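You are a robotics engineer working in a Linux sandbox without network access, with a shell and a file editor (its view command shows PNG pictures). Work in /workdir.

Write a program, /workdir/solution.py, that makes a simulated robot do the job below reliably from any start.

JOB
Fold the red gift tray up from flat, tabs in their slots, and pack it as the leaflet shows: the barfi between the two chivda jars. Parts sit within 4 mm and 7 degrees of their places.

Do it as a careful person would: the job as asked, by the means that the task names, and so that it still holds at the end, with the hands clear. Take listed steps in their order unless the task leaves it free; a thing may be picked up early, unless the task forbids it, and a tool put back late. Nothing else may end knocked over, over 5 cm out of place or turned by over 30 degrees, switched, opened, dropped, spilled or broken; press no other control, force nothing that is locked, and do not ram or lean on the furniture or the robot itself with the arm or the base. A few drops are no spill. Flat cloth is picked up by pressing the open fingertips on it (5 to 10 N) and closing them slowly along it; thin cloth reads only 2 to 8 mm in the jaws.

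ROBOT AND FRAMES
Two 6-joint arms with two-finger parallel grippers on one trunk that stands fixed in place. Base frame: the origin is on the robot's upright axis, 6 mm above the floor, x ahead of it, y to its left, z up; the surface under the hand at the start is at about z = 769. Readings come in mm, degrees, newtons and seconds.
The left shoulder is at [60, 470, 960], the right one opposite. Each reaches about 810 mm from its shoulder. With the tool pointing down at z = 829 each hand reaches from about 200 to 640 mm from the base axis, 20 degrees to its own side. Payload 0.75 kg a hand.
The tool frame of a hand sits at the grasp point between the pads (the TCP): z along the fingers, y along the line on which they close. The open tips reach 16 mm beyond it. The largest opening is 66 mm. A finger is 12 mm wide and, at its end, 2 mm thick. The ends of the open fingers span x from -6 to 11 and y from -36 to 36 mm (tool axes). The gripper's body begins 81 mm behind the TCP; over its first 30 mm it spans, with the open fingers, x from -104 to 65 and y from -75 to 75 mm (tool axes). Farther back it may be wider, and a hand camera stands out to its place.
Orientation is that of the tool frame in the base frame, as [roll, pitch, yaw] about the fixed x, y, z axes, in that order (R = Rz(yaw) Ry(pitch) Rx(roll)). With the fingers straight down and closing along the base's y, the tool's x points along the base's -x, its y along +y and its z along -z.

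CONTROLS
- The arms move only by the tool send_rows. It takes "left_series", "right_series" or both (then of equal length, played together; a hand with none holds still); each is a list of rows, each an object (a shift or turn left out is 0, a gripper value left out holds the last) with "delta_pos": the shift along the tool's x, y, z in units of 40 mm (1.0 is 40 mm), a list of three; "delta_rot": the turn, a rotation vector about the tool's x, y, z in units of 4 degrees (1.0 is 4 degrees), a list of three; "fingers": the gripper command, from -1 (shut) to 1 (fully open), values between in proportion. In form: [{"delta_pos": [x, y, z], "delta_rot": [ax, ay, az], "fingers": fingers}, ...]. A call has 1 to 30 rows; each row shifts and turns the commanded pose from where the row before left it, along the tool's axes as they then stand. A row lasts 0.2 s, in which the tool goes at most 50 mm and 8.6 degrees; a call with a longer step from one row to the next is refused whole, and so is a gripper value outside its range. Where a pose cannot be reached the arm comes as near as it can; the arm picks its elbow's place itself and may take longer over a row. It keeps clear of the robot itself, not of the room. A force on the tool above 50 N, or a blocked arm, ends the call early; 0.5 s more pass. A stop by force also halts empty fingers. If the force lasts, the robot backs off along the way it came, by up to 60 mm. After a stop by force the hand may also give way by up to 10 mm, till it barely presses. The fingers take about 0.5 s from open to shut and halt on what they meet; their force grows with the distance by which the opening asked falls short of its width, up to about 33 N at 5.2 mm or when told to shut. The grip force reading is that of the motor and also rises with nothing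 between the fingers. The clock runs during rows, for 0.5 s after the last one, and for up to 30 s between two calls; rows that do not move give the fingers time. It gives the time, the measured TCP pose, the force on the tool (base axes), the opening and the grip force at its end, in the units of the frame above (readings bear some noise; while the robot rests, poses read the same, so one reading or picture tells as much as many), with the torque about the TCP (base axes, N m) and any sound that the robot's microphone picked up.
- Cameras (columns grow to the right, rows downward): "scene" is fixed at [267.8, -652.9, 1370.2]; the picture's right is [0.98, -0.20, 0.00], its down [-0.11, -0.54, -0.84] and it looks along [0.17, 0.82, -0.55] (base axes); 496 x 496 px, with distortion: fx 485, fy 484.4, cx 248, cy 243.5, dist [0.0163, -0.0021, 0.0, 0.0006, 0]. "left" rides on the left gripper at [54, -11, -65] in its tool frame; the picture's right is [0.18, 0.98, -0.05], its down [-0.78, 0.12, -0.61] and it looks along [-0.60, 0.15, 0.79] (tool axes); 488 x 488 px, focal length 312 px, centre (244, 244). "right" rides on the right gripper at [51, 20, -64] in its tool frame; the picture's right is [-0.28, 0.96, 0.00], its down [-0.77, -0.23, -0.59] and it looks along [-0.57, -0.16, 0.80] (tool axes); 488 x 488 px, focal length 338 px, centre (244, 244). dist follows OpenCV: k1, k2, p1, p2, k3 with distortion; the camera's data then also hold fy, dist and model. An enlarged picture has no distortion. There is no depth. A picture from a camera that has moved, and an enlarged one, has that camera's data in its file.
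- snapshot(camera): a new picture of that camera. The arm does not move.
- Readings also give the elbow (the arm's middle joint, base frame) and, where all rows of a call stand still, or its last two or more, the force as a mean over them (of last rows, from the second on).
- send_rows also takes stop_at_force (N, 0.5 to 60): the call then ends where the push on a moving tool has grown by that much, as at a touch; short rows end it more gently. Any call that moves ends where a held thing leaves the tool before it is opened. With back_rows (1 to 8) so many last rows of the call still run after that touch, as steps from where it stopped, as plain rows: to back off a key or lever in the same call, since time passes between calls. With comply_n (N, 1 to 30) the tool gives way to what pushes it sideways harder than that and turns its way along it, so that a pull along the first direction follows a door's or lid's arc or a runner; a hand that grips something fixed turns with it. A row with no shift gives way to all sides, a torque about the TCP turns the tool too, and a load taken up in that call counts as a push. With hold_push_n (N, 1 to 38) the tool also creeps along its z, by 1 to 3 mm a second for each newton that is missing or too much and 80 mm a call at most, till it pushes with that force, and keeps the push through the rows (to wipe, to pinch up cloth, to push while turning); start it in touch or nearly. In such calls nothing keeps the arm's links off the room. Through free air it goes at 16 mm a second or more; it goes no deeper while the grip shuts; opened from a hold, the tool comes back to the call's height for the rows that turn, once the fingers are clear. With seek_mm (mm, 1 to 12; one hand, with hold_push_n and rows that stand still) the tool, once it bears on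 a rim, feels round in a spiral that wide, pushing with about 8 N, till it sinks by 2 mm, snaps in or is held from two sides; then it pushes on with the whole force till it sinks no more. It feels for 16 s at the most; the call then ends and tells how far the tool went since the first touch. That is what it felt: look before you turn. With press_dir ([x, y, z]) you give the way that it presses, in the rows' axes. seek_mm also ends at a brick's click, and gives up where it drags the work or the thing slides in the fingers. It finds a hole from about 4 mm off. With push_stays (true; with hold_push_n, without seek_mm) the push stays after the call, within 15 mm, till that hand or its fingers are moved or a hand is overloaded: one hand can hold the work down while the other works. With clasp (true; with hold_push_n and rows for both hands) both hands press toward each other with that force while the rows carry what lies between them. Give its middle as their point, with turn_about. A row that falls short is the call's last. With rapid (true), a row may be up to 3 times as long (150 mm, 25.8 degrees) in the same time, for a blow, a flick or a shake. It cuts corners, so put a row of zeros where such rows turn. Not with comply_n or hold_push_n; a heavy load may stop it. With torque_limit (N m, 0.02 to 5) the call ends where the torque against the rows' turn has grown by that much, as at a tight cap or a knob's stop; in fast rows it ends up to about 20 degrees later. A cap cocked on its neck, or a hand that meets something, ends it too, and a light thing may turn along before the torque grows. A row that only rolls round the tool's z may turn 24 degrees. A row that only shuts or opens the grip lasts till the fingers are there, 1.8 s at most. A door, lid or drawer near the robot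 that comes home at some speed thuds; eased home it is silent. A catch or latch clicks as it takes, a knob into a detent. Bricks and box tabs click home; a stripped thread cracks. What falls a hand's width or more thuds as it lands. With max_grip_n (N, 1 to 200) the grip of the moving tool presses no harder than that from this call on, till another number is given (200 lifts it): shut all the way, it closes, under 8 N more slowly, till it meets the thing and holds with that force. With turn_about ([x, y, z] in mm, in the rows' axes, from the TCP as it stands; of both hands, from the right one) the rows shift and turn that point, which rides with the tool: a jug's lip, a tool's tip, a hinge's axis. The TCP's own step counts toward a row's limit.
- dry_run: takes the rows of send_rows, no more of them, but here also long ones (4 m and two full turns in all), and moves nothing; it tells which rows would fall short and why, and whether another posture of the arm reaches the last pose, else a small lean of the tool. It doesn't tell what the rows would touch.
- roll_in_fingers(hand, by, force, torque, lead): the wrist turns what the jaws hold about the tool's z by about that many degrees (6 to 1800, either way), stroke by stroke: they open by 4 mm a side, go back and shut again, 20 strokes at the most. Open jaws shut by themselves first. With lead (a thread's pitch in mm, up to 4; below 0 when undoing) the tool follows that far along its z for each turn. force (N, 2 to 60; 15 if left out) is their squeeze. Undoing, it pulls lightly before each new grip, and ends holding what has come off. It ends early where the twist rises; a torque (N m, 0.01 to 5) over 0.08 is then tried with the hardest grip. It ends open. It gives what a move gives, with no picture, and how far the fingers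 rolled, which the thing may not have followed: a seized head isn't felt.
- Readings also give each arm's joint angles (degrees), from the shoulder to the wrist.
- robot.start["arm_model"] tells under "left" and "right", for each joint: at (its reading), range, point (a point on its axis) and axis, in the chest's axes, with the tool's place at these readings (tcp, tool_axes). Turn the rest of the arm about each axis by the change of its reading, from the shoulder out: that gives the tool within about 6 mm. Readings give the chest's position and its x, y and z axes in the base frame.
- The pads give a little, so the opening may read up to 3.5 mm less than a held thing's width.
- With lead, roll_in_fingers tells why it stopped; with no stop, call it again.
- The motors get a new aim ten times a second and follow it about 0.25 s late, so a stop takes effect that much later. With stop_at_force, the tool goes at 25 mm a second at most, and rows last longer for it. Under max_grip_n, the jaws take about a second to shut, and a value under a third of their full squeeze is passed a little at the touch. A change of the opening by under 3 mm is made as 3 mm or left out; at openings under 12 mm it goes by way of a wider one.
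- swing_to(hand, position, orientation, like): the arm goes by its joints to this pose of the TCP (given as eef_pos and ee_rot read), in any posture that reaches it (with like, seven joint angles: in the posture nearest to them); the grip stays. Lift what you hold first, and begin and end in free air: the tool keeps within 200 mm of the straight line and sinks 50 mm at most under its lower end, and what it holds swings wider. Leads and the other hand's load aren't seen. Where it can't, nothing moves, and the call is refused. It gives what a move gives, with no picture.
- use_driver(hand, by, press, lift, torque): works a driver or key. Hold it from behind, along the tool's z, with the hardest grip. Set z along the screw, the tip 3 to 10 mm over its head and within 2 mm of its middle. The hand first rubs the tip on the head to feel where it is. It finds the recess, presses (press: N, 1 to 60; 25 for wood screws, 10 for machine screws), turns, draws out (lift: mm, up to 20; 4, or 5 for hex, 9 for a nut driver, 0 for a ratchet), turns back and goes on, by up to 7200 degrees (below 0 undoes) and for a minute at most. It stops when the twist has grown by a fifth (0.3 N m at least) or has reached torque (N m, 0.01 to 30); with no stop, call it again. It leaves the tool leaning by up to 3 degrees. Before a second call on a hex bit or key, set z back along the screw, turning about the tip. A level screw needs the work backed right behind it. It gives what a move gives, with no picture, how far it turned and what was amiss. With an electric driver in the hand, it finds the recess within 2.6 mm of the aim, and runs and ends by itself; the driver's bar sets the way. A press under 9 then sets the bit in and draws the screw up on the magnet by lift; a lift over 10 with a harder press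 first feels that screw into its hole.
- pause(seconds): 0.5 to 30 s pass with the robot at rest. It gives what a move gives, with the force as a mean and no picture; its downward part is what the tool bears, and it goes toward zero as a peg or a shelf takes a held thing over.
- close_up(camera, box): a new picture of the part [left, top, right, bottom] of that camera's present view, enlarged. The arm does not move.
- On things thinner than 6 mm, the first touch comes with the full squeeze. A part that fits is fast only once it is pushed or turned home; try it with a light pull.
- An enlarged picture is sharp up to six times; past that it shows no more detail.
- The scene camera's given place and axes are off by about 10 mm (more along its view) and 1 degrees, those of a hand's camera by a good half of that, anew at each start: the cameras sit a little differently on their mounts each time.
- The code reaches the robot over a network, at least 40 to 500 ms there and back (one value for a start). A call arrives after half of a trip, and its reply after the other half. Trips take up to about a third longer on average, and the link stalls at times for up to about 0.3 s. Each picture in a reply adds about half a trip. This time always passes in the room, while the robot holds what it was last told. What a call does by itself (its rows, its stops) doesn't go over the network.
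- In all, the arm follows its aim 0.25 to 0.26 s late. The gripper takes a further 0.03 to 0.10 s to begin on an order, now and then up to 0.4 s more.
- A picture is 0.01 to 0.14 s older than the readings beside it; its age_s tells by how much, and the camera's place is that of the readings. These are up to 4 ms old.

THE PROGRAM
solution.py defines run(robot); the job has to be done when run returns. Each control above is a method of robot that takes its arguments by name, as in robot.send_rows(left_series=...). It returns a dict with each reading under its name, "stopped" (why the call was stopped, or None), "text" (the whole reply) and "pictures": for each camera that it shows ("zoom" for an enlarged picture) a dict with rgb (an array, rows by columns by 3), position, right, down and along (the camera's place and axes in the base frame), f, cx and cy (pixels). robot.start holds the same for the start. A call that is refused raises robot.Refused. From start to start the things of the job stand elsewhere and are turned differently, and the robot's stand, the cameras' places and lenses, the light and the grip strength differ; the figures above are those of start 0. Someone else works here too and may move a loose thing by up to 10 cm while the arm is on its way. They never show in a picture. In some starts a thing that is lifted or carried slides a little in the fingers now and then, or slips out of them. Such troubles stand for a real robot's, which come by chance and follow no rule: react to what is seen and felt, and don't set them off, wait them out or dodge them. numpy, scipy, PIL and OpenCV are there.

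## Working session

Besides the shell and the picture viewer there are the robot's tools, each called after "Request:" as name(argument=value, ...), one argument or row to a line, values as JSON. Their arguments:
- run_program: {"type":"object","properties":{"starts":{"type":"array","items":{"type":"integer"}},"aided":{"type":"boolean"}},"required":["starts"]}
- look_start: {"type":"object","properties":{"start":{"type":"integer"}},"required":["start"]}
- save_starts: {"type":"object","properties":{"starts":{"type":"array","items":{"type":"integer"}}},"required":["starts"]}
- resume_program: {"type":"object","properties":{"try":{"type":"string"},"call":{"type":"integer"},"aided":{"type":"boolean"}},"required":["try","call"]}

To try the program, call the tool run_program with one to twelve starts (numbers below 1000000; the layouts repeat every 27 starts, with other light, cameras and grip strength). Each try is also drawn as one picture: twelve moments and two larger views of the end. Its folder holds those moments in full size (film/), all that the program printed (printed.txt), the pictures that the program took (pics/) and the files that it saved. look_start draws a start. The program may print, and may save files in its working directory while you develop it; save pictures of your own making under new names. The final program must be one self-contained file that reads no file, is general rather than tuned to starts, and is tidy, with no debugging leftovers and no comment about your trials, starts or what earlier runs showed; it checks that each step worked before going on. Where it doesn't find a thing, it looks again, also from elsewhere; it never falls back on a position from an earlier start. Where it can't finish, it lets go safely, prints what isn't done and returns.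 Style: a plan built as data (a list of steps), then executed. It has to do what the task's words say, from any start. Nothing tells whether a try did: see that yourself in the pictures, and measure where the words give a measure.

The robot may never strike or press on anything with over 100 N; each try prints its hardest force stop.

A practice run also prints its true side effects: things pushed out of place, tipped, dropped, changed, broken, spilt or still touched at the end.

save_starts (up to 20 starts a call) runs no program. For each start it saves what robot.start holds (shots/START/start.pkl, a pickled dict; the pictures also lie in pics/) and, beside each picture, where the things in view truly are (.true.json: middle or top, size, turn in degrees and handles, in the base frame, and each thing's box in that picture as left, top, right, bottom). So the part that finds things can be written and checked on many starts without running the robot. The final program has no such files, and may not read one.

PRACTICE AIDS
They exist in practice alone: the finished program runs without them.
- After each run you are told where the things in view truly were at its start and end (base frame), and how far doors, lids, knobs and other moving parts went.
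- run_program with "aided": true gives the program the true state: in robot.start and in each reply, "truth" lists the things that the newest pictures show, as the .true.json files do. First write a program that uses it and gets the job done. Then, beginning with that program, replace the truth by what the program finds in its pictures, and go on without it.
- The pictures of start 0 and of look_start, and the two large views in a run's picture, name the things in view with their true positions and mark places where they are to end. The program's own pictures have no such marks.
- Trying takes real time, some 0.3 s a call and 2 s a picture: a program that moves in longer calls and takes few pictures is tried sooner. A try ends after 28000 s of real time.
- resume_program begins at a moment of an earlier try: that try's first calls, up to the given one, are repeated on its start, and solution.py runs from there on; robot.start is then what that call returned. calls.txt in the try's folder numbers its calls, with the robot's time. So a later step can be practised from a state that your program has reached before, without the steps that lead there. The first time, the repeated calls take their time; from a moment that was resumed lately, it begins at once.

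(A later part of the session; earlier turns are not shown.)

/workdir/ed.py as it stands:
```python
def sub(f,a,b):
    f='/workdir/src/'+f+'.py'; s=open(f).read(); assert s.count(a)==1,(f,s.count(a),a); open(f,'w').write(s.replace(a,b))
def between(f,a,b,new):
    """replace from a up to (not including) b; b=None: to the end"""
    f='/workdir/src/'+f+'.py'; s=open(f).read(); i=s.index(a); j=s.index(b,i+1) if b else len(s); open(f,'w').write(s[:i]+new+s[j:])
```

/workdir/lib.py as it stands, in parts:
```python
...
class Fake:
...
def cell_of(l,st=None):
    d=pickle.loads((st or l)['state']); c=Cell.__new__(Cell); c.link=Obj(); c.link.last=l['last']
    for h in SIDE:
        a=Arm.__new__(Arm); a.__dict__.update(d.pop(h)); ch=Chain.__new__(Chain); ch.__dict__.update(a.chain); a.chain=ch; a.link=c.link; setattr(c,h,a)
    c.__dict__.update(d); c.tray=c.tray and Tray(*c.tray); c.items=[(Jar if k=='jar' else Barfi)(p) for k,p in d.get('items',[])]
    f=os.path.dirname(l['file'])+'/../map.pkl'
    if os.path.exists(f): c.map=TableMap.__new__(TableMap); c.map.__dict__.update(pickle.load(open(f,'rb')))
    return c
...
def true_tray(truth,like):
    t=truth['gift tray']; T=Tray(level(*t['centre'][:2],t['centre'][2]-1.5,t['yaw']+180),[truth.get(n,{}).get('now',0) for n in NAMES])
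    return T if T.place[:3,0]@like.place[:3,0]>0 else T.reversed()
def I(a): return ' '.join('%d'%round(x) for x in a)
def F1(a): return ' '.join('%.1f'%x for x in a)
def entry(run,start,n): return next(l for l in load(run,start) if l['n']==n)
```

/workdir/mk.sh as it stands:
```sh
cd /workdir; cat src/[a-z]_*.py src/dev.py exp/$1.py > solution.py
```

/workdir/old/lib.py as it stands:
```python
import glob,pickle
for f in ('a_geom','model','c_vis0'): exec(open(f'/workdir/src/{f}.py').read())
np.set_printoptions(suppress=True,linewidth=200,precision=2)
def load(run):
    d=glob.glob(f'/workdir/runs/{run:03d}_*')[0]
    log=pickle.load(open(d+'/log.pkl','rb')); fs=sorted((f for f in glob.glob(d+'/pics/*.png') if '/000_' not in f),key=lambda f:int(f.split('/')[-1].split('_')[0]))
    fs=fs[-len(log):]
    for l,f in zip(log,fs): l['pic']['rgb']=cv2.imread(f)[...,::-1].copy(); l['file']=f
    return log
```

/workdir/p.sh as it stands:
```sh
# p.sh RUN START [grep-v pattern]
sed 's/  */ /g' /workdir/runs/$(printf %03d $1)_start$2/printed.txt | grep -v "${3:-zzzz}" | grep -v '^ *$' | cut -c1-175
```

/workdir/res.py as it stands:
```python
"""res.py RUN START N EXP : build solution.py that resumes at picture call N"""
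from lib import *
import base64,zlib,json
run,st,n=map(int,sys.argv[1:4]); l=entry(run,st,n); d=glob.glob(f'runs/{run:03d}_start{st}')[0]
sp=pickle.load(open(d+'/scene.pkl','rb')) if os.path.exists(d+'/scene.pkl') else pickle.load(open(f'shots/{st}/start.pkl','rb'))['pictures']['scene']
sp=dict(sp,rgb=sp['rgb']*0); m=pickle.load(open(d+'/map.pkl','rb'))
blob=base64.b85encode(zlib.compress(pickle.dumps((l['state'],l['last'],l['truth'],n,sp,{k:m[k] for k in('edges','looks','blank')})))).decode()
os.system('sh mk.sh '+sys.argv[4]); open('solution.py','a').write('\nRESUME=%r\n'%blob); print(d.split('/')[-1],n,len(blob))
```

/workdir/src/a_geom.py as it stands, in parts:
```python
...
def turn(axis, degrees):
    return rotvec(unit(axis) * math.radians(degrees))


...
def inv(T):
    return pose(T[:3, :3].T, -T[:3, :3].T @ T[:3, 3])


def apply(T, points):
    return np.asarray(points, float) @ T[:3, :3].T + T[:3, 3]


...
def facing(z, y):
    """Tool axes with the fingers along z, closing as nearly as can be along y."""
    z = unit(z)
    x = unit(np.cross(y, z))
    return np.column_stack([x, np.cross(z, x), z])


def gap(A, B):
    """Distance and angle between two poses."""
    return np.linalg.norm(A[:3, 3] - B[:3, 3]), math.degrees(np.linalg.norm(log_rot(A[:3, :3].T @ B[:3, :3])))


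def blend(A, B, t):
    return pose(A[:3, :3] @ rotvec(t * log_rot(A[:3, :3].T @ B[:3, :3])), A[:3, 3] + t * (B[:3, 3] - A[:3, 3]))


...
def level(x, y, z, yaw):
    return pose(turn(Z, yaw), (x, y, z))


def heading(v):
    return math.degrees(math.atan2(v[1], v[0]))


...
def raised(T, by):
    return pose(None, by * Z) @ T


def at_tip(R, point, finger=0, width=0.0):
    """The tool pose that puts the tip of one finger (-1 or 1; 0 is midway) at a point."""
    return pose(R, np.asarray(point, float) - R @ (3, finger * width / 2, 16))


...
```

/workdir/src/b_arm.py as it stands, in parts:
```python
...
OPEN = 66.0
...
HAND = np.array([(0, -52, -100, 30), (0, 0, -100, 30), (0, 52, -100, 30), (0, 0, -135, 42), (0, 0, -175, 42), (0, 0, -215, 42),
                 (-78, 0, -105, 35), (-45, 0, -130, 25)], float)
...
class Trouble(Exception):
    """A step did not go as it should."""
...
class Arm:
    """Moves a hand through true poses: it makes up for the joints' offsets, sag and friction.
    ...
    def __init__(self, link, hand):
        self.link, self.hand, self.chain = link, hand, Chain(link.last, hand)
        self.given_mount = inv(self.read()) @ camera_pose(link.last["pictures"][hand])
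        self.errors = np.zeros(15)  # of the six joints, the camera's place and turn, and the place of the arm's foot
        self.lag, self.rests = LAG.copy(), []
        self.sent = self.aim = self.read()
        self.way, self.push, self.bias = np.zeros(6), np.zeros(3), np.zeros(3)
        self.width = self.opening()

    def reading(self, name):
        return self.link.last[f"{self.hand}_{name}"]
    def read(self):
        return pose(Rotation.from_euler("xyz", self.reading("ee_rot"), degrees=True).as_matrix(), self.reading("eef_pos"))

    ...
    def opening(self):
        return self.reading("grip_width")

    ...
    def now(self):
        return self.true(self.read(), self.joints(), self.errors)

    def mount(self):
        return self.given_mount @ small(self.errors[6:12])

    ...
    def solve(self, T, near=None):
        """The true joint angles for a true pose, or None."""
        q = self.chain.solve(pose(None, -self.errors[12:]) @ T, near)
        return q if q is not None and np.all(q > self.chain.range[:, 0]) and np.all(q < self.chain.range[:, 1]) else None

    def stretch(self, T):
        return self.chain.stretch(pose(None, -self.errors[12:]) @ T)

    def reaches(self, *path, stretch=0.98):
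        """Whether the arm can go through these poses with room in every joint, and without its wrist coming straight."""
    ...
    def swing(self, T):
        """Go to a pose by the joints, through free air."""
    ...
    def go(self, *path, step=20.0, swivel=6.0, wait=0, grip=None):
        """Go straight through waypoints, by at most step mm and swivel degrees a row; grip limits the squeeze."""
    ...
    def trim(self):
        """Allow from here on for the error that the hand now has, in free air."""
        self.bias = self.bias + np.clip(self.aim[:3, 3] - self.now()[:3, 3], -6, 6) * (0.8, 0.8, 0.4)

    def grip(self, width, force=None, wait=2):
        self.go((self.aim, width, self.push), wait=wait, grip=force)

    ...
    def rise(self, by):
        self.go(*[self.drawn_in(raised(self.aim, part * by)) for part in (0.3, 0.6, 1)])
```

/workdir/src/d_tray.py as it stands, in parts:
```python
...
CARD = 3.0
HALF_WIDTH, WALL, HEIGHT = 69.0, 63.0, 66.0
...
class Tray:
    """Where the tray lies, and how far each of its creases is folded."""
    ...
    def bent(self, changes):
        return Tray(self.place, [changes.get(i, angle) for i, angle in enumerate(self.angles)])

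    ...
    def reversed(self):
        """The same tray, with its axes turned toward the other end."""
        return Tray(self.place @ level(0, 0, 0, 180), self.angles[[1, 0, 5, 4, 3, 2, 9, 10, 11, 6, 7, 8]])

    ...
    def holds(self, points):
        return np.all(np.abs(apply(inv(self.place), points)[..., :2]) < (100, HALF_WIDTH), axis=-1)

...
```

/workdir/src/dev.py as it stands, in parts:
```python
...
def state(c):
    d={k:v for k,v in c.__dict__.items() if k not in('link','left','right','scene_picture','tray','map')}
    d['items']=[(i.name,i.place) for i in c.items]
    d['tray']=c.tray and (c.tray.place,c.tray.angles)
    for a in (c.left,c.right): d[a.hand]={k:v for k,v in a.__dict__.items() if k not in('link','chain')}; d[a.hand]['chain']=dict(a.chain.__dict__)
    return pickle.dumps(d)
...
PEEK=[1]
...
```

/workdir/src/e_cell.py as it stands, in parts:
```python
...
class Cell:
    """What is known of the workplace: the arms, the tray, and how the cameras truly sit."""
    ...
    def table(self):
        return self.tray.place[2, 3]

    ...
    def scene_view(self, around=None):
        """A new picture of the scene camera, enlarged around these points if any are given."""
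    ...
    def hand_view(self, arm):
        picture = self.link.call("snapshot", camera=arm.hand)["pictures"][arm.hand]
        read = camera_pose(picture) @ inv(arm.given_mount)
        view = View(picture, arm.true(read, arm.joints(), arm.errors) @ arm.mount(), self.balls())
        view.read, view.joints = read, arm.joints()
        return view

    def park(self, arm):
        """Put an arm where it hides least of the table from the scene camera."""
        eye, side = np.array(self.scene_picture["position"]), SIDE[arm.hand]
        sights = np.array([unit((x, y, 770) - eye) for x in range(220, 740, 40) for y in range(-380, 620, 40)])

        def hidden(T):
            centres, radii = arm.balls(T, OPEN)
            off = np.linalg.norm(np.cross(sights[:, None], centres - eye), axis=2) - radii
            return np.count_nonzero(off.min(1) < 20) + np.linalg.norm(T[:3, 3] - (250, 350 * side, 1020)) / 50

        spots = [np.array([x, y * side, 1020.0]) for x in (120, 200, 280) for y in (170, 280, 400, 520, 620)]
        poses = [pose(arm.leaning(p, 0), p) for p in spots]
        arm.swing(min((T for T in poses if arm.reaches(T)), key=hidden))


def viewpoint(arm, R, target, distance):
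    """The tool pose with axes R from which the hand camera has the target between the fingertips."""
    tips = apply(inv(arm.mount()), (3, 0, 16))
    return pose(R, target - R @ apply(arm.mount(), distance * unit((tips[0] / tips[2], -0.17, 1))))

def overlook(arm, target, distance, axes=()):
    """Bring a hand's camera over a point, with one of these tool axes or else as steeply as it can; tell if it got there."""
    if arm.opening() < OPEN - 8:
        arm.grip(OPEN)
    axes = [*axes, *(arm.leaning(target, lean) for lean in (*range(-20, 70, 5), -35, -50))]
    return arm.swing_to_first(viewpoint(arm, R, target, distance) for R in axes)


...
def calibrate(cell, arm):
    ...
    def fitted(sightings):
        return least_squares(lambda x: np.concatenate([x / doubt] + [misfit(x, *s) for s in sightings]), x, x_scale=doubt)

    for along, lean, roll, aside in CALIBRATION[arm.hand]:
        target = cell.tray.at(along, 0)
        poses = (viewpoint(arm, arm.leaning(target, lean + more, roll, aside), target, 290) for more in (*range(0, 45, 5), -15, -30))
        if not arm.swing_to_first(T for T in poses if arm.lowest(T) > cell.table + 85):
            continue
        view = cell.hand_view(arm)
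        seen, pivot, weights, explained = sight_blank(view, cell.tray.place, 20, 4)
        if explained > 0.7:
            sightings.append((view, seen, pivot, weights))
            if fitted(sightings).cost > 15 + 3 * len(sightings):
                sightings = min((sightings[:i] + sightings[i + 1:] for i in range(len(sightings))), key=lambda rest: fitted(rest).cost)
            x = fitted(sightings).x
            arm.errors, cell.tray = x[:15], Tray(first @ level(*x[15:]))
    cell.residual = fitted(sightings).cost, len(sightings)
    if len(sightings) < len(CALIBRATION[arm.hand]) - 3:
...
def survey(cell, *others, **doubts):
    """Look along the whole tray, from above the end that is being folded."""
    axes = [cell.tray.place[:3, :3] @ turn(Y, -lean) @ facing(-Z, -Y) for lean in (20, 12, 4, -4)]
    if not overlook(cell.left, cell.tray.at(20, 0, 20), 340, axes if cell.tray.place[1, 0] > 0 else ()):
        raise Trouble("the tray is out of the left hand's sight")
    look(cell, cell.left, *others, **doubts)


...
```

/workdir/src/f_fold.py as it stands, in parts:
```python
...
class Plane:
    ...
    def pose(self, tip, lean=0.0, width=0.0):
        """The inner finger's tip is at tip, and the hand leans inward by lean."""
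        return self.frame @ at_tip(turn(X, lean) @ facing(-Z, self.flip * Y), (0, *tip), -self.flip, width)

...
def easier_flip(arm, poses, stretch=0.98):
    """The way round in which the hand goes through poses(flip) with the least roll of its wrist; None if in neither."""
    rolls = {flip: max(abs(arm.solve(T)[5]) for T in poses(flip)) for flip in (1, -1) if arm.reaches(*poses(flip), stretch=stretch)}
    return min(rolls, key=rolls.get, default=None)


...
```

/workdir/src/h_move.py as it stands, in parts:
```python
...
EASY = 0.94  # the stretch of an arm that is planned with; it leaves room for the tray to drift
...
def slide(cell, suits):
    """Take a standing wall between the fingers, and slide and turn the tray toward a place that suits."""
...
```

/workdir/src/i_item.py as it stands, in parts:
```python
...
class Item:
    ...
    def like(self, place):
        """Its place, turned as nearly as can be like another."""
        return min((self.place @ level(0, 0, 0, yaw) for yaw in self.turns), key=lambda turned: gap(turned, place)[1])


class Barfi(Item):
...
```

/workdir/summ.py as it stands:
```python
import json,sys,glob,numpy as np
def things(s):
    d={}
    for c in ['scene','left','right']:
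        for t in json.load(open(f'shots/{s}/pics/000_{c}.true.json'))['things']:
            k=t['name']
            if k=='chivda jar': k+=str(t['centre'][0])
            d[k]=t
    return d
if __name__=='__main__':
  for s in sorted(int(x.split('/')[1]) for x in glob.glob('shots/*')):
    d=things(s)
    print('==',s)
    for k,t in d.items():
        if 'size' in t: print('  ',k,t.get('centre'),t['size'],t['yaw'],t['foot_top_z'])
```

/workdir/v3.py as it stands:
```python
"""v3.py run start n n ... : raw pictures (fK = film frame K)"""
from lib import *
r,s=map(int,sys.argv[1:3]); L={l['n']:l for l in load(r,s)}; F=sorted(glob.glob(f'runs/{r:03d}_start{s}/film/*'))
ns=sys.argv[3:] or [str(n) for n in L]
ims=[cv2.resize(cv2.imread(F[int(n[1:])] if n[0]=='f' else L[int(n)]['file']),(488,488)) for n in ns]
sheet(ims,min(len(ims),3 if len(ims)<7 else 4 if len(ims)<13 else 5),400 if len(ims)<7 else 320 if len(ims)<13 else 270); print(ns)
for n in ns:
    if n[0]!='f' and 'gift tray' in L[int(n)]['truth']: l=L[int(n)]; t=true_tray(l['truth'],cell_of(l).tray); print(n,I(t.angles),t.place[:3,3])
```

```bash
cd /workdir && cat > src/j_pack.py <<'E'


# ---------------------------------------------------------------- packing

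HOMES = [Barfi(level(0, 0, CARD, 90)), Jar(level(61.1, 0, CARD, 0)), Jar(level(-61.1, 0, CARD, 0))]  # in the tray's axes
# The edges of the two fingers when shut, in the tool's axes.
FINGERS = np.array([(3 + x * (6 + 0.22 * d), y * (1 + out * d), 16 - d) for d in range(0, 75, 9) for x in (-1, 0, 1) for y in (-1, 1) for out in (0.08, 0.42)])


def clearance(cell, arm, T, item):
    """How far the hand, open round an item, stays from the other items, the tray and the table."""
    fingers = FINGERS + np.sign(FINGERS[:, 1:2]) * (item.width / 2 + 7) * Y
    body = np.vstack([HAND, (*arm.mount()[:3, 3], 15)])
    points, radii = apply(T, np.vstack([body[:, :3], fingers])), np.r_[body[:, 3], np.zeros(len(fingers))]
    things = [cell.tray] + [other for other in cell.items if other is not item]
    return min((points[:len(body), 2] - body[:, 3]).min() - cell.table - BOARD, *((thing.distance(points) - radii).min() for thing in things))


def grasps(item, most_lean):
    """Poses of the tool in an item's axes, each with how awkward it is, the easiest first."""
    options = [(abs(lean) + 0.3 * max(0, lean) + 2.5 * abs(tilt) + 1.5 * abs(point[0]),
                at_tip(turn(Z, yaw) @ turn(X, tilt) @ turn(Y, lean) @ facing(-Z, Y), point))
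               for point, tilt in item.holds for yaw in item.turns for lean in range(-most_lean, most_lean + 1, 5) if abs(tilt) <= most_lean / 2]
    return sorted(options, key=lambda option: option[0])


def before_grasp(T, back):
    return T @ pose(None, (max(0, back - 45) / 3, 0, -back))


def carry_path(cell, item, start, goal):
    """The places through which an item goes to a goal: low over the table if nothing is in its way."""
    things = [cell.tray] + [other for other in cell.items if other is not item]
    for height in (BOARD + 16, HEIGHT + 16):
        path = [raised(P, cell.table + height - P[2, 3]) for t in np.linspace(0, 1, 9) for P in [blend(start, goal, t)]]
        room = [min(thing.distance(apply(P, item.hull)).min() for thing in things) for P in path]
        if min(room) > min(25, room[0] - 1, room[-1] - 1):
            break
    return [start, *path, goal]


def plan_carry(cell, arm, item, goals, options):
    """The best of these grasps with which an arm can take an item to one of the goals, and that goal; None if there is none."""
    best, plan = np.inf, None
    for cost, grasp in options:
        T = item.place @ grasp
        if cost >= best or not arm.reaches(before_grasp(T, 90), T, stretch=0.975):
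            continue
        room = clearance(cell, arm, T, item)
        for rank, goal in enumerate(goals * int(room > 3)):
            swung = turn(Z, heading(goal[:3, 3] - arm.chain.shoulder) - heading(T[:3, 3] - arm.chain.shoulder)) @ item.place[:3, :3]
            for place in sorted((goal @ level(0, 0, 0, yaw) for yaw in item.turns), key=lambda P: -np.trace(P[:3, :3].T @ swung))[:12]:
                total = cost + rank + gap(item.place, place)[1] / 30 + abs(arm.solve(T)[5]) / 60
                if total < best and arm.reaches(place @ grasp, stretch=0.975):
                    least = min(room, clearance(cell, arm, place @ grasp, item))
                    total += 3 * max(0, 14 - least)
                    if least > 3 and total < best and arm.reaches(*[P @ grasp for P in carry_path(cell, item, item.place, place)], stretch=0.975):
                        best, plan = total, (grasp, place)
    return plan


def carry(cell, arm, item, grasp, goal):
    """Take an item to a goal. If it turns out to have been moved, only its new place is noted."""
    wide, start = item.width + 14, item.place
    if arm.opening() < OPEN - 8:
        arm.grip(OPEN)
    for back, allowed in ((90, 14), (45, 5)):
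        (arm.swing if back > 45 else arm.go)(before_grasp(start @ grasp, back))
        seen = [new for new in notice(cell, cell.hand_view(arm)) if type(new) is type(item) and max(gap(new.like(start), start)) < allowed]
        if not seen:
            print('   lost', item.name)  # DEV
            cell.items = [other for other in cell.items if other is not item]
            return arm.go(before_grasp(start @ grasp, 90))
        item, start = seen[0], seen[0].like(start)
    T = start @ grasp
    arm.go((before_grasp(T, 30), wide), step=8, grip=item.squeeze)
    arm.trim()
    arm.go(T, step=8)
    if gap(arm.now(), T)[0] > 8:
        raise Trouble(f"the fingers did not get round the {item.name}")
    arm.grip(0, wait=7)
    if not item.width - 7 < arm.opening() < item.width + 7:
        raise Trouble(f"the {item.name} is not in the fingers")
    grasp = grasp @ pose(None, (inv(T) @ arm.now())[:3, 3] * (1, 0, 1))
    path = [P @ grasp for P in carry_path(cell, item, start, goal)]
    cell.items.remove(item)
    arm.go(path[1], step=12)
    arm.bias = np.zeros(3)
    arm.go(*path[2:-1], step=30, swivel=8)
    arm.go(raised(path[-1], 9), step=14)
    for height in (5, -1.5):
        arm.trim()
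        arm.go(raised(path[-1], height), step=3)
    if arm.opening() < item.width - 9:
        raise Trouble(f"the {item.name} has slipped out")
    cell.items.append(type(item)(goal))
    arm.grip(wide, wait=3)
    arm.go(before_grasp(arm.aim, 45), step=12)
    arm.rise(50)


def free_spots(cell, tray, items):
    """Places on the bare table from which the left hand can take a thing straight up, the nearest to the right arm first."""
    spots = np.array([(x, y, cell.table) for x in range(270, 560, 15) for y in range(-120, 400, 15)])
    spots = spots[(cell.map.room(spots) > 55) & ~tray.holds(spots) & np.all([thing.distance(spots) > 68 for thing in (tray, *items)], axis=0)]
    spots = [p for p in spots if cell.left.stretch(at_tip(facing(-Z, Y), p + 120 * Z)) < 0.955]
    return sorted(spots, key=lambda p: np.linalg.norm(p - cell.right.chain.shoulder))


def suits_packing(cell, tray, stretch=EASY):
    def poses(flip):
        return [raised(tray.place @ home.place @ at_tip(facing(-Z, flip * Y), 30 * Z), up) for up in (0, 90)]

    for home in HOMES:
        if not easier_flip(cell.left, poses, stretch - 0.02):
            return False
    near = [p for p in free_spots(cell, tray, ()) if np.linalg.norm((p - cell.right.chain.shoulder)[:2]) < 720 * stretch]
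    return len(near) > 3


def set_aside(cell, arm, item):
    """Put an item on a free spot of the table, and tell whether that could be tried."""
    spots = free_spots(cell, cell.tray, cell.items)[:16:3]
    goals = [level(*p, heading(p - arm.chain.shoulder) + yaw) for p in spots for yaw in ((0,) if type(item) is Jar else (0, 45, -45))]
    plan = plan_carry(cell, arm, item, goals, grasps(item, 55))
    if plan:
        cell.make_way(arm)
        carry(cell, arm, item, *plan)
    return bool(plan)


def put_home(cell, item, home):
    plan = plan_carry(cell, cell.left, item, [cell.tray.place @ home.place], grasps(item, 15))
    if plan:
        cell.make_way(cell.left)
        carry(cell, cell.left, item, *plan)
        inspect(cell)
    return bool(plan)


def inspect(cell):
    """See the tray and what is in it in one picture."""
    survey(cell)
    notice(cell, cell.last_view)


def search(cell, found):
    """Look for the sweets, from one place after another, until found() holds."""
    for arm in (cell.left, cell.right):
        cell.park(arm)
    for x, y in ((470, -190), (400, 100), (450, 380)):
        if not found():
            notice(cell, cell.scene_view([(x + dx, y + dy, cell.table + 30) for dx in (-200, 200) for dy in (-170, 170)]))
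    for x, y in ((430, -170), (560, -170), (400, 30), (430, -330), (400, 200), (400, 380)):
        arm = cell.right if y < 100 else cell.left
        if not found():
            cell.make_way(arm)
            if overlook(arm, np.array([x, y, cell.table + 40]), 340):
                notice(cell, cell.hand_view(arm))
    if not found():
        raise Trouble("not all of the sweets were found")


def offset(cell, item, home):
    """By how many millimetres and degrees an item is off a place in the tray."""
    place = cell.tray.place @ home.place
    distance, angle = gap(item.like(place), place)
    return distance, angle * (type(item) is Barfi)


def is_home(cell, home, within=2.2):
    return any(type(item) is type(home) and np.all(np.less(offset(cell, item, home), (within, 1.7 * within))) for item in cell.items)


def pack(cell, home):
    """Make one move toward having an item at this place in the tray."""
    def candidates():
        return [item for item in cell.items if type(item) is type(home)
                and not any(other is not home and type(other) is type(item) and offset(cell, item, other)[0] < 30 for other in HOMES)]

    if not candidates():
        return search(cell, candidates)
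    item = min(candidates(), key=lambda item: offset(cell, item, home)[0] + 1000 * ~cell.tray.holds(item.place[:3, 3]))
    if put_home(cell, item, home):
        return
    in_the_way = sorted((other for other in cell.items if gap(other.place, item.place)[0] < 130), key=lambda other: gap(other.place, item.place)[0])
    if not any(set_aside(cell, arm, other) for other in in_the_way for arm in (cell.right, cell.left)):
        raise Trouble(f"the {item.name} is out of reach")
E
python3 - <<'E'
from ed import *
sub('e_cell','''        arm.swing(min((T for T in poses if arm.reaches(T)), key=hidden))
''','''        arm.swing(min((T for T in poses if arm.reaches(T)), key=hidden))
        arm.parked = arm.aim

    def make_way(self, arm):
        """Park the other arm."""
        self.park(self.right if arm is self.left else self.left)
''')
sub('e_cell','''        eye, side = np.array(self.scene_picture''','''        if arm.parked is arm.aim:
            return
        eye, side = np.array(self.scene_picture''')
sub('b_arm','''        self.width = self.opening()

    def reading''','''        self.width, self.parked = self.opening(), None

    def reading''')
sub('e_cell','''    view = cell.hand_view(arm)
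    sightings = [(*sight''','''    view = cell.last_view = cell.hand_view(arm)
    sightings = [(*sight''')
sub('dev',"'tray','map')}","'tray','map','last_view')}")
sub('dev',"a=Arm.__new__(Arm); a.__dict__","a=Arm.__new__(Arm); a.parked=None; a.__dict__")
s=open('src/dev.py').read()+'''
_notice=notice
def notice(c,v):
    DEBUG.clear(); seen=_notice(c,v); out=[]
    for it in seen:
        P=inv(c.tray.place)@it.place; ins=c.tray.holds(it.place[:3,3])
        s=it.name[0]+(' in '+F1(P[:2,3]) if ins else ' '+I([*it.place[:2,3],P[2,3]]))+(' y%.1f'%(heading((P if ins else it.place)[:3,0])%180) if it.name=='barfi' else '')
        tr=TRUTH.get('jars',{}).get('all',[]) if it.name=='jar' else [TRUTH[k] for k in('barfi pack',) if k in TRUTH]
        if tr and 'gift tray' in TRUTH:
            T=true_tray(TRUTH,c.tray); e=min((P[:2,3]-apply(inv(T.place),t['centre'])[:2] for t in tr),key=np.linalg.norm); s+=' (e %s)'%F1(e)
        out.append(s)
    print('#%d t%.0f seen'%(c.link.n,c.link.last['time_s']),' | '.join(out),'||',' '.join('%d%s'%(100*d[0],'-jb'[int(d[1])]) for d in DEBUG))
    return seen
'''
open('src/dev.py','w').write(s)
E
cat > t14.py <<'E'
from lib import *
base=cell_of(entry(69,5,306))
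for n in range(27):
    th=things(n); f=Fake(n); c=Cell(f); t=th['gift tray']; c.tray=Tray(level(420,260,t['centre'][2]-1.5,90))
    c.map.room=lambda p,o=False:np.where((p[...,1]>50)&(p[...,0]>340),100,0)
    c.items=[(Jar if 'jar' in k else Barfi)(level(*t['centre'][:2],t['foot_top_z'][0],t['yaw']*('jar' not in k))) for k,t in th.items() if 'jar' in k or 'barfi' in k]
    out=[]
    for it in sorted(c.items,key=lambda i:i.name):
        t0=time.time(); arm=c.right; spots=free_spots(c,c.tray,c.items)[:16:3]
        goals=[level(*p,heading(p-arm.chain.shoulder)+yaw) for p in spots for yaw in((0,) if type(it) is Jar else(0,45,-45))]
        plan=plan_carry(c,arm,it,goals,grasps(it,55))
        if plan:
            G=plan[0]; out.append('%s d%d lean %d tilt %d off %d room %d %.1fs'%(it.name[0],np.linalg.norm((it.place[:3,3]-arm.chain.shoulder)[:2]),np.degrees(np.arcsin(G[2,0])),round(np.degrees(np.arcsin(G[2,1]))),round(apply(G,(3,0,16))[0]),clearance(c,arm,it.place@G,it),time.time()-t0))
            c.items.remove(it)
        else: out.append(it.name+' NONE')
    print(n,' | '.join(out))
E
python3 t14.py
```

```text
0 b d609 lean -10 tilt 0 off 0 room 20 0.1s | j d430 lean 5 tilt 0 off 0 room 26 0.7s | j d528 lean 5 tilt 0 off 0 room 100 0.7s
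1 b d632 lean -14 tilt -20 off 0 room 12 0.1s | j d514 lean 5 tilt 0 off 0 room 24 0.7s | j d556 lean 5 tilt 0 off 0 room 101 0.5s
2 b d633 lean 20 tilt 0 off 0 room 15 0.1s | j d463 lean -10 tilt 0 off 0 room 39 0.9s | j d538 lean -10 tilt 0 off 0 room 86 0.8s
3 b d543 lean -10 tilt 0 off 0 room 19 0.1s | j d420 lean -5 tilt 0 off 0 room 16 0.5s | j d450 lean -5 tilt 0 off 0 room 89 0.5s
4 b d611 lean -14 tilt 0 off 0 room 15 0.1s | j d487 lean 5 tilt 0 off 0 room 14 0.7s | j d527 lean 5 tilt 0 off 0 room 100 0.7s
5 b d565 lean -5 tilt 0 off 0 room 27 0.1s | j d394 lean -5 tilt 0 off 0 room 34 0.4s | j d475 lean -5 tilt 0 off 0 room 93 0.4s
6 b d672 lean -35 tilt 0 off 0 room 12 0.1s | j d472 lean -10 tilt 0 off 0 room 51 1.2s | j d553 lean -5 tilt 0 off 0 room 90 0.4s
7 b d684 lean -35 tilt 0 off 0 room 7 0.1s | j d604 lean -10 tilt 0 off 0 room 22 0.1s | j d627 lean -14 tilt 0 off 0 room 79 0.1s
8 b d663 lean -19 tilt 10 off 14 room 10 0.3s | j d504 lean -10 tilt 0 off 0 room 50 0.9s | j d583 lean -10 tilt 0 off 0 room 87 0.2s
9 b d624 lean -29 tilt 0 off 0 room 5 0.2s | j d464 lean 5 tilt 0 off 0 room 20 0.7s | j d543 lean 5 tilt 0 off 0 room 98 0.6s
10 b d538 lean -10 tilt 0 off 0 room 15 0.1s | j d426 lean -5 tilt 0 off 0 room 15 0.5s | j d455 lean -5 tilt 0 off 0 room 89 0.5s
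11 b d545 lean -10 tilt 0 off 0 room 23 0.1s | j d400 lean -5 tilt 0 off 0 room 20 0.4s | j d451 lean -5 tilt 0 off 0 room 93 0.4s
12 b d701 lean 35 tilt 0 off 0 room 6 0.1s | j d534 lean 5 tilt 0 off 0 room 30 0.6s | j d601 lean -10 tilt 0 off 0 room 86 0.1s
13 b d542 lean -10 tilt 0 off 0 room 24 0.1s | j d438 lean -5 tilt 0 off 0 room 17 0.5s | j d463 lean -5 tilt 0 off 0 room 89 0.5s
14 b d645 lean -39 tilt 0 off 0 room 21 0.1s | j d520 lean 5 tilt 0 off 0 room 23 0.7s | j d578 lean 5 tilt 0 off 0 room 99 0.3s
15 b d621 lean -10 tilt 0 off 0 room 19 0.1s | j d423 lean -5 tilt 0 off 0 room 53 0.4s | j d513 lean -5 tilt 0 off 0 room 90 0.4s
16 b d592 lean -10 tilt 0 off 0 room 12 0.1s | j d469 lean -5 tilt 0 off 0 room 26 0.5s | j d531 lean -5 tilt 0 off 0 room 92 0.5s
17 b d582 lean -10 tilt 0 off 0 room 22 0.1s | j d402 lean -5 tilt 0 off 0 room 44 0.4s | j d489 lean -5 tilt 0 off 0 room 93 0.4s
18 b d504 lean 0 tilt 10 off 0 room 5 0.4s | j d355 lean -5 tilt 0 off 0 room 38 0.2s | j d450 lean -5 tilt 0 off 0 room 89 0.4s
19 b d638 lean 20 tilt 0 off 0 room 15 0.1s | j d426 lean -10 tilt 0 off 0 room 78 0.9s | j d556 lean -10 tilt 0 off 0 room 86 0.5s
20 b d557 lean -10 tilt 0 off 0 room 16 0.1s | j d422 lean 5 tilt 0 off 0 room 36 0.7s | j d475 lean 5 tilt 0 off 0 room 99 0.7s
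21 b d653 lean -29 tilt -10 off 0 room 34 0.1s | j d529 lean 5 tilt 0 off 0 room 13 0.6s | j d601 lean -10 tilt 0 off 0 room 82 0.1s
22 b d542 lean -10 tilt 0 off 14 room 10 0.2s | j d368 lean 5 tilt 0 off 0 room 31 0.7s | j d472 lean 5 tilt 0 off 0 room 98 0.7s
23 b d601 lean -20 tilt 0 off 0 room 19 0.1s | j d434 lean 5 tilt 0 off 0 room 17 1.0s | j d506 lean -5 tilt 0 off 0 room 93 0.5s
24 b d595 lean -20 tilt 0 off 0 room 40 0.1s | j d446 lean -5 tilt 0 off 0 room 50 0.4s | j d532 lean -5 tilt 0 off 0 room 94 0.4s
25 b d547 lean -25 tilt 0 off -28 room 13 0.3s | j d411 lean 5 tilt 0 off 0 room 14 0.7s | j d486 lean 5 tilt 0 off 0 room 98 0.7s
26 b d611 lean -14 tilt 0 off 0 room 15 0.1s | j d519 lean 5 tilt 0 off 0 room 16 0.6s | j d534 lean 5 tilt 0 off 0 room 99 0.7s
```

```bash
cd /workdir && sed -i 's/0.3 \* max(0, lean)/0.3 * max(0, -lean)/; s/int(room > 3)/int(room > 7.5)/; s/least > 3 and/least > 7.5 and/' src/j_pack.py && cat > exp/e7.py <<'E'
def trial(c):
    VERB[0]=1; PEEK[0]=0
    c.tray=c.tray.bent(CLOSED).reversed().bent(CLOSED).reversed(); inspect(c)
    if not suits_packing(c,c.tray,0.975): print('SLIDE'); slide(c,suits_packing)
    for home in HOMES:
        for k in range(6):
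            if is_home(c,home): break
            pack(c,home)
E
python3 res.py 69 5 306 e7
```

```text
069_start5 306 59087
```

Request:
resume_program(
  try="069_start5",
  call=306,
  aided=true,
)

```text
start 5: the program ran to its end; ended at 914 s after 147 calls; force stops 1, the hardest at 50 N; side effects: gift jar1 is still touched; gift jar0 is still touched; picture: runs/074_start5/film.png
truly, at the start (base frame, mm): gift tray middle [470.0, 201.0, 740.0], turned -126.0 degrees; barfi pack middle [539.0, -169.0, 765.0], turned -174.0 degrees; chivda jar middle [369.0, -225.0, 775.0], turned -156.0 degrees; chivda jar middle [463.0, -217.0, 775.0], turned -34.0 degrees; gift tray right outer wall middle [388.0, 88.0, 740.0], turned to 0.0 degrees (shut 90.0, open 0.0); gift tray right wall top middle [368.0, 59.0, 740.0], turned to 0.0 degrees (shut 90.0, open 0.0); snack board middle [468.0, -204.0, 744.0], turned -86.0 degrees; gift tray right front ear middle [310.0, 149.0, 740.0], turned to 0.0 degrees (shut 90.0, open 0.0); gift tray right inner wall middle [348.0, 31.0, 740.0], turned to 0.0 degrees (shut 90.0, open 0.0); gift tray right back ear middle [471.0, 33.0, 740.0], turned to 0.0 degrees (shut 90.0, open 0.0); gift tray front wall middle [388.0, 260.0, 740.0], turned to 0.0 degrees (shut 90.0, open 0.0); gift tray back wall middle [552.0, 143.0, 740.0], turned to 0.0 degrees (shut 90.0, open 0.0); gift tray left outer wall middle [552.0, 315.0, 740.0], turned to 0.0 degrees (shut 90.0, open 0.0); gift tray left front ear middle [469.0, 370.0, 740.0], turned to 0.0 degrees (shut 90.0, open 0.0); gift tray left back ear middle [630.0, 254.0, 740.0], turned to 0.0 degrees (shut 90.0, open 0.0); gift tray left wall top middle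 [572.0, 343.0, 740.0], turned to 0.0 degrees (shut 90.0, open 0.0)
truly, at the end (base frame, mm): gift tray middle [426.0, 181.0, 740.0], turned 102.0 degrees; barfi pack middle [427.0, 182.0, 758.0], turned -168.0 degrees; chivda jar middle [400.0, 230.0, 833.0], turned -171.0 degrees; chivda jar middle [408.0, 246.0, 776.0], turned -44.0 degrees; gift tray right wall top middle [403.0, 284.0, 803.0], turned to 93.6 degrees (shut 90.0, open 0.0); gift tray right outer wall middle [403.0, 287.0, 772.0], turned to 89.6 degrees (shut 90.0, open 0.0); gift tray back wall middle [358.0, 166.0, 772.0], turned to 89.8 degrees (shut 90.0, open 0.0); gift tray front wall middle [494.0, 196.0, 772.0], turned to 89.4 degrees (shut 90.0, open 0.0); gift tray left inner wall middle [447.0, 82.0, 772.0], turned to 85.8 degrees (shut 90.0, open 0.0); gift tray left wall top middle [448.0, 78.0, 803.0], turned to 93.6 degrees (shut 90.0, open 0.0); gift tray left back ear middle [411.0, 70.0, 771.0], turned to 89.6 degrees (shut 90.0, open 0.0); gift tray left outer wall middle [449.0, 75.0, 772.0], turned to 89.6 degrees (shut 90.0, open 0.0); gift tray left front ear middle [486.0, 86.0, 771.0], turned to 89.6 degrees (shut 90.0, open 0.0); gift tray leaflet middle [772.0, 275.0, 871.0], turned -104.0 degrees; snack board middle [468.0, -205.0, 744.0], turned -86.0 degrees; kitchen roll middle [672.0, -399.0, 854.0], turned -83.0 degrees
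truly, parts that move: gift tray right outer wall turns from 90 (shut) to 0 (open) degrees: 0 at the start, 0 to 90.5 on the way, 89.6 at the end; gift tray right wall top turns from 90 (shut) to 0 (open) degrees: 0 at the start, -0.4 to 94.9 on the way, 93.6 at the end; gift tray right front ear turns from 90 (shut) to 0 (open) degrees: 0 at the start, 0 to 90.1 on the way, 89.6 at the end; gift tray right inner wall turns from 90 (shut) to 0 (open) degrees: 0 at the start, 0 to 137.8 on the way, 85.7 at the end; gift tray right back ear turns from 90 (shut) to 0 (open) degrees: 0 at the start, 0 to 90.1 on the way, 89.6 at the end; gift tray front wall turns from 90 (shut) to 0 (open) degrees: 0 at the start, 0 to 89.4 on the way, 89.4 at the end; gift tray back wall turns from 90 (shut) to 0 (open) degrees: 0 at the start, 0 to 90.4 on the way, 89.8 at the end; gift tray left outer wall turns from 90 (shut) to 0 (open) degrees: 0 at the start, 0 to 90.4 on the way, 89.6 at the end
```

```bash
cd /workdir && sh p.sh 74 5 | head -70
```

```text
#308 t652 look l at 411 180 102 | 89 91 90 90 90 90 90 90 90 90 90 90 | ex 98 2 || err -0.2 -1.5 0.0 0.0 | 89 89 90 90 90 90 90 94 86 90 94 86
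#308 t652 seen || 13b
SLIDE
 glance 0.91 0.01 0.6 0.1
 #311 l slide tips 1.3 45.7 75.2 / 0.9 109.5 75.5 err 0.9 1.0 -0.6 F 0 -2 3 w 63.8 0.1
 #312 l slide tips -0.7 66.8 38.1 / -0.7 68.8 38.1 err -0.9 -0.8 0.1 F 4 2 2 w 2.0 23.3
 #313 l slide tips -3.4 53.8 39.7 / -3.4 55.8 39.7 err -0.6 0.9 -1.3 F 7 5 2 w 2.0 23.4
 #314 l slide tips -0.4 49.7 36.4 / -0.5 89.7 36.7 err -0.5 0.6 -1.4 F 6 5 2 w 40.0 0.1
 #315 l rise tips -1.1 48.5 127.4 / -1.0 88.5 127.7 err -1.0 -0.7 -0.4 F 0 0 -4 w 40.0 0.0
 #316 l grip tips -1.8 33.9 129.1 / -1.4 99.9 129.1 err -1.5 -2.1 1.1 F -3 -2 -3 w 66.0 0.0
#318 t674 glance l at 427 181 102 | 89 92 90 90 90 90 90 90 90 90 90 90 | ex 98 3 || err -0.5 -1.5 0.0 0.0 | 90 89 90 90 90 90 90 94 86 90 94 86
#321 t678 seen b 538 -169 10 y5.1 (e 1.7 3.4) | j 369 -225 10 (e 1.8 2.9) | j 463 -218 10 (e 1.1 3.1) || 77b 80j 80j
 #322 r grip tips -571.3 262.9 265.0 / -505.6 269.3 264.9 err -0.4 -1.4 0.6 F -2 6 -4 w 66.0 0.0
#324 t683 seen b 538 -171 10 y5.3 (e 0.1 4.1) || 97b
 #325 r carry tips -401.0 -32.3 72.4 / -335.4 -40.1 72.5 err -1.1 -0.9 0.9 F -5 17 2 w 66.0 0.1
#326 t685 seen b 538 -171 10 y5.5 (e -0.0 4.2) || 97b
 #327 r carry tips -398.9 -31.7 56.1 / -339.3 -38.8 56.0 err -1.9 0.1 -0.4 F 1 -2 4 w 60.0 0.0
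 #328 r carry tips -398.3 -32.5 25.5 / -338.8 -39.6 25.4 err -1.3 -0.8 -1.0 F 1 -1 4 w 60.0 0.0
 #329 r grip tips -391.0 -30.7 22.0 / -346.5 -35.9 21.8 err -1.5 1.8 -4.6 F 0 0 3 w 44.8 3.8
 #330 r carry tips -391.0 -31.9 91.5 / -346.5 -37.1 91.4 err -1.7 -0.9 -2.0 F 0 -1 -7 w 44.8 3.9
 #331 r carry tips -196.9 154.0 91.6 / -167.6 187.9 91.8 err -1.0 1.5 -1.7 F 5 -3 -5 w 44.8 4.3
 #332 r carry tips -197.0 153.3 17.8 / -168.0 187.5 17.8 err -1.3 1.0 -2.6 F 2 -1 2 w 44.8 3.2
 #333 r carry tips -198.5 154.9 12.9 / -169.5 189.1 13.0 err -2.7 2.5 -3.5 F -4 3 2 w 44.8 3.5
 #334 r carry tips -196.8 153.1 11.3 / -167.9 187.3 11.4 err -1.0 0.7 1.4 F -9 8 8 w 44.8 4.0
 #335 r grip tips -202.3 147.9 7.1 / -164.2 192.7 6.9 err -1.8 0.8 -2.9 F -9 8 2 w 58.8 0.1
 #336 r carry tips -195.8 143.1 60.1 / -157.7 187.9 60.1 err 4.3 -3.8 5.2 F 0 -1 -6 w 58.8 0.1
 #337 r rise tips -196.6 143.6 108.6 / -158.6 188.5 108.6 err 3.6 -3.3 3.7 F 0 0 -5 w 58.8 0.0
#340 t713 seen b 299 -32 0 y61.7 (e 1.3 2.6) | j 368 -221 10 (e 5.7 3.3) || 63b 63j
 #341 l carry tips -159.5 193.7 61.1 / -202.3 143.4 61.2 err 1.2 -0.7 0.1 F 16 3 2 w 66.0 0.1
#342 t716 seen b 300 -31 0 y61.9 (e 2.3 1.6) || 69b
 #343 l carry tips -161.3 190.9 45.1 / -198.6 146.4 45.1 err 1.0 0.3 -0.9 F 5 2 2 w 58.0 0.0
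 #344 l carry tips -161.5 190.6 14.9 / -198.8 146.2 14.6 err 0.7 0.0 -1.2 F 4 0 3 w 58.0 0.1
 #345 l grip tips -166.3 185.5 14.5 / -195.1 151.2 14.4 err 0.2 0.1 -1.5 F -1 0 4 w 44.8 4.7
 #346 l carry tips -166.1 186.1 93.4 / -194.9 151.8 93.2 err 0.3 0.7 -3.2 F -1 0 -6 w 44.8 4.3
 #347 l carry tips 24.6 -0.1 94.1 / -20.2 -0.3 93.7 err 2.1 -0.2 -2.6 F -10 -7 -4 w 44.8 4.0
 #348 l carry tips 25.6 -0.0 24.9 / -19.2 0.1 24.7 err 3.1 0.2 -1.7 F -2 -1 1 w 44.8 4.1
 #349 l carry tips 27.2 1.1 20.1 / -17.6 1.2 19.4 err 4.6 1.2 -2.7 F 7 6 3 w 44.8 4.5
 #350 l carry tips 23.6 -1.8 19.5 / -21.2 -1.6 19.1 err 1.1 -1.6 3.3 F 10 7 10 w 44.8 4.3
 #351 l grip tips 31.0 -1.9 15.2 / -27.8 -1.7 14.5 err 1.4 -1.7 -1.1 F 5 4 3 w 58.8 0.1
 #352 l carry tips 26.3 -5.1 63.1 / -32.5 -4.9 63.0 err -3.1 -4.8 2.1 F 1 -1 -4 w 58.8 0.1
 #353 l rise tips 26.9 -4.2 113.0 / -31.9 -3.9 112.9 err -2.5 -3.9 2.0 F 0 -1 -5 w 58.8 0.0
#355 t741 look l at 430 179 102 | 88 92 90 90 90 90 90 90 90 90 90 90 | ex 97 3 || err -0.9 -2.3 0.0 0.0 | 90 89 90 90 90 90 90 94 86 90 94 86
#355 t741 seen b in 3.9 3.2 y89.7 (e 0.8 2.8) || 78b
#357 t745 seen b in 3.8 4.0 y89.3 (e 0.6 3.6) || 96b
 #358 l carry tips -25.7 5.2 64.6 / 33.1 4.5 64.5 err -0.0 0.8 0.5 F 6 7 2 w 58.8 0.0
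#359 t747 seen b in 4.0 2.6 y89.7 (e 0.8 2.2) || 99b 42-
 #360 l carry tips -26.0 3.5 49.4 / 32.8 3.2 49.2 err -0.4 0.8 0.3 F -2 0 3 w 58.8 0.0
 #361 l carry tips -25.1 3.6 19.5 / 33.7 3.4 19.3 err 0.5 1.0 0.4 F -2 -1 3 w 58.8 0.1
 #362 l grip tips -15.8 5.0 16.7 / 29.0 5.0 16.9 err 2.6 2.3 -2.2 F 6 7 2 w 44.8 6.4
 #363 l carry tips -15.2 5.1 38.0 / 29.6 5.3 38.2 err 3.2 0.2 -2.2 F -6 -6 -7 w 44.8 7.1
 #364 l carry tips -21.8 3.4 38.3 / 23.0 3.5 38.3 err 0.6 1.1 -2.0 F 8 5 1 w 44.8 6.3
 #365 l carry tips -21.9 3.0 25.1 / 22.9 3.2 25.0 err 0.5 0.8 -0.7 F -1 -2 2 w 44.8 6.7
 #366 l carry tips -20.2 4.2 18.9 / 24.6 4.5 19.2 err 2.2 2.0 -2.8 F 4 1 1 w 44.8 6.7
 #367 l carry tips -20.4 4.1 16.5 / 24.4 4.4 16.9 err 1.9 1.8 1.4 F 9 5 7 w 44.8 6.9
 #368 l grip tips -27.3 3.9 12.9 / 31.5 4.3 13.6 err 1.9 1.6 -2.0 F 8 5 3 w 58.8 0.1
 #369 l carry tips -32.1 0.7 61.9 / 26.7 1.1 62.0 err -2.7 -1.4 1.6 F 1 -2 -4 w 58.8 0.1
 #370 l rise tips -32.3 1.0 111.7 / 26.5 1.4 111.8 err -2.9 -1.1 1.5 F 1 0 -5 w 58.8 0.0
#372 t769 look l at 430 180 102 | 89 92 90 90 90 90 90 90 90 90 90 90 | ex 98 2 || err -0.9 -2.3 0.0 0.1 | 90 89 90 90 90 90 90 94 86 90 94 86
#372 t769 seen b in 0.6 2.7 y90.2 (e 0.6 2.7) || 76b
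#374 t772 seen b in 0.9 4.1 y89.8 (e 0.9 4.1) || 96b
 #375 l carry tips -27.8 6.3 63.3 / 31.0 6.0 63.6 err 0.6 2.0 -0.6 F 7 6 1 w 58.8 0.1
#376 t774 seen b in 0.9 2.5 y90.2 (e 0.9 2.5) || 98b
 #377 l carry tips -28.7 3.3 49.9 / 30.1 3.3 49.7 err -0.2 0.8 0.8 F -2 -1 3 w 58.8 0.1
 #378 l carry tips -28.5 2.9 18.7 / 30.3 3.0 18.5 err 0.0 0.5 -0.4 F -1 -2 4 w 58.8 0.1
 #379 l grip tips -20.6 3.9 17.4 / 24.2 4.1 17.4 err 0.9 1.4 -1.6 F 4 5 3 w 44.8 6.8
 #380 l carry tips -19.2 4.6 38.9 / 25.4 5.0 39.0 err 2.2 0.8 -1.9 F -5 -4 -7 w 44.6 6.3
 #381 l carry tips -21.8 2.7 39.7 / 22.8 2.9 39.7 err 0.5 1.4 -1.2 F 6 6 1 w 44.6 6.7
 #382 l carry tips -21.6 2.6 25.1 / 23.0 2.6 25.2 err 0.6 1.1 -1.3 F -2 0 2 w 44.6 6.4
 #383 l carry tips -21.8 2.6 21.1 / 22.8 2.6 21.2 err 0.5 1.1 -1.3 F -1 0 2 w 44.6 6.4
 #384 l carry tips -21.3 2.7 17.2 / 23.5 2.7 17.4 err 1.0 1.2 1.4 F 5 4 7 w 44.8 6.9
```

```bash
cd /workdir && sh p.sh 74 5 ' tips ' | tail -n +14; sh p.sh 74 5 | tail -22; python3 v3.py 74 5 340 342 355 359
```

```text
#359 t747 seen b in 4.0 2.6 y89.7 (e 0.8 2.2) || 99b 42-
#372 t769 look l at 430 180 102 | 89 92 90 90 90 90 90 90 90 90 90 90 | ex 98 2 || err -0.9 -2.3 0.0 0.1 | 90 89 90 90 90 90 90 94 86 90 94 86
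#372 t769 seen b in 0.6 2.7 y90.2 (e 0.6 2.7) || 76b
#374 t772 seen b in 0.9 4.1 y89.8 (e 0.9 4.1) || 96b
#376 t774 seen b in 0.9 2.5 y90.2 (e 0.9 2.5) || 98b
#389 t797 look l at 430 180 102 | 89 92 90 90 90 90 90 90 90 90 90 90 | ex 97 2 || err -0.6 -2.0 0.0 0.1 | 90 89 90 90 90 90 90 94 86 90 94 86
#389 t797 seen b in 0.7 1.8 y89.9 (e -0.1 2.9) || 79b
#392 t802 seen j 461 -217 10 (e 1.9 5.5) || 75j
#394 t804 seen j 461 -218 10 (e 1.4 5.8) || 78j
#408 t832 seen j 367 -222 10 (e 5.2 5.8) | j 300 -31 0 (e 1.6 3.5) || 75j 83j
#410 t834 seen j 366 -220 10 (e 7.3 5.9) | j 301 -31 0 (e 1.4 3.3) || 74j 72j
#423 t859 look l at 430 180 102 | 89 92 90 90 90 90 90 90 90 90 90 90 | ex 98 3 || err -0.6 -1.9 0.0 0.2 | 90 89 90 90 90 90 90 94 86 90 94 86
#423 t859 seen b in 0.6 1.7 y89.7 (e -0.2 2.9) || 77b 93-
#426 t864 seen j 368 -225 10 (e 2.4 5.4) || 82j
#428 t866 seen j 367 -225 10 (e 2.7 5.4) || 78j
#442 t891 seen j 298 -32 0 (e 1.7 3.0) || 83j
#444 t893 seen j 298 -32 0 (e 1.9 2.9) || 74j
 STOPPED stopped in row 4 (left hand): the force on the tool passed its limit at 50 N (the readings are from after the stop); the commanded pose is now the measured one
FAIL Trouble('the left hand was stopped: stopped in row 4 (left hand): the force on the tool passed its limit at 50 N (the readings are from after the stop); the commanded pos
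 #432 r carry tips -405.8 133.8 55.4 / -364.2 160.8 55.3 err -1.1 -0.2 -0.1 F 4 -8 -5 w 49.6 11.4
 #433 r carry tips -199.5 159.3 54.2 / -158.4 187.1 54.2 err 0.4 0.5 -1.3 F -8 8 1 w 49.6 11.6
 #434 r carry tips -199.9 160.0 36.8 / -158.9 187.9 36.7 err -0.0 1.2 -1.3 F 2 -1 3 w 49.6 11.7
 #435 r carry tips -200.1 160.2 32.8 / -159.1 188.1 32.7 err -0.2 1.4 -1.3 F 0 1 2 w 49.6 11.3
 #436 r carry tips -200.2 160.1 29.7 / -159.1 188.0 29.6 err -0.2 1.3 2.1 F -7 7 8 w 49.6 11.6
 #437 r grip tips -207.0 155.8 29.8 / -152.7 192.6 29.7 err -0.4 1.4 2.2 F -2 3 0 w 65.6 0.0
 #438 r carry tips -204.5 153.0 74.8 / -150.3 189.9 74.7 err 2.0 -1.2 2.3 F -1 0 -6 w 65.6 0.0
 #439 r rise tips -204.6 153.3 125.0 / -150.4 190.2 124.8 err 1.9 -1.0 2.4 F 0 0 -5 w 65.6 0.1
#442 t891 seen j 298 -32 0 (e 1.7 3.0) || 83j
 #443 l carry tips -180.9 205.1 76.6 / -177.7 139.4 76.9 err 0.6 -1.1 0.8 F 15 3 1 w 65.8 0.1
#444 t893 seen j 298 -32 0 (e 1.9 2.9) || 74j
 #445 l carry tips -181.2 204.7 61.5 / -178.0 139.0 61.8 err 0.0 -1.4 0.6 F -1 0 3 w 65.8 0.0
 #446 l carry tips -180.6 206.2 30.6 / -177.7 140.4 30.8 err 0.5 -0.0 -0.3 F -2 -2 3 w 65.8 0.0
 #447 l grip tips -179.6 198.4 28.8 / -177.3 148.3 28.9 err 1.2 0.0 -2.1 F -2 -1 2 w 50.2 11.1
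 #448 l carry tips -179.0 199.1 110.2 / -176.8 148.9 110.4 err 0.5 0.7 -0.6 F -1 0 -5 w 50.2 11.3
 #449 l carry tips 62.5 24.7 110.8 / 62.6 -25.5 111.0 err 0.3 -0.4 0.0 F -8 -7 -3 w 50.2 10.7
 #450 l carry tips 54.4 15.0 58.2 / 54.3 -33.5 60.0 err -7.4 -8.6 18.3 F 1 2 21 w 48.6 10.7
 #451 l carry tips 54.7 15.2 55.1 / 54.6 -33.7 57.5 err -6.9 -8.5 19.5 F -7 -4 26 w 49.0 12.2
 #452 l carry tips 55.1 15.5 53.5 / 55.0 -33.0 56.5 err -6.3 -7.7 24.7 F -6 -6 35 w 48.6 10.8
 STOPPED stopped in row 4 (left hand): the force on the tool passed its limit at 50 N (the readings are from after the stop); the commanded pose is now the measured one
 #453 l grip tips 60.0 40.7 37.7 / 59.1 -25.3 39.1 err 0.0 0.0 0.0 F -1 0 1 w 66.0 0.5
FAIL Trouble('the left hand was stopped: stopped in row 4 (left hand): the force on the tool passed its limit at 50 N (the readings are from after the stop); the commanded pos
['340', '342', '355', '359']
340 90 89 90 90 90 90 90 94 86 90 94 86 [424.  182.  738.5]
342 90 89 90 90 90 90 90 94 86 90 94 86 [424.  182.  738.5]
355 90 89 90 90 90 90 90 94 86 90 94 86 [426.  180.  738.5]
359 90 89 90 90 90 90 90 94 86 90 94 86 [426.  180.  738.5]
```

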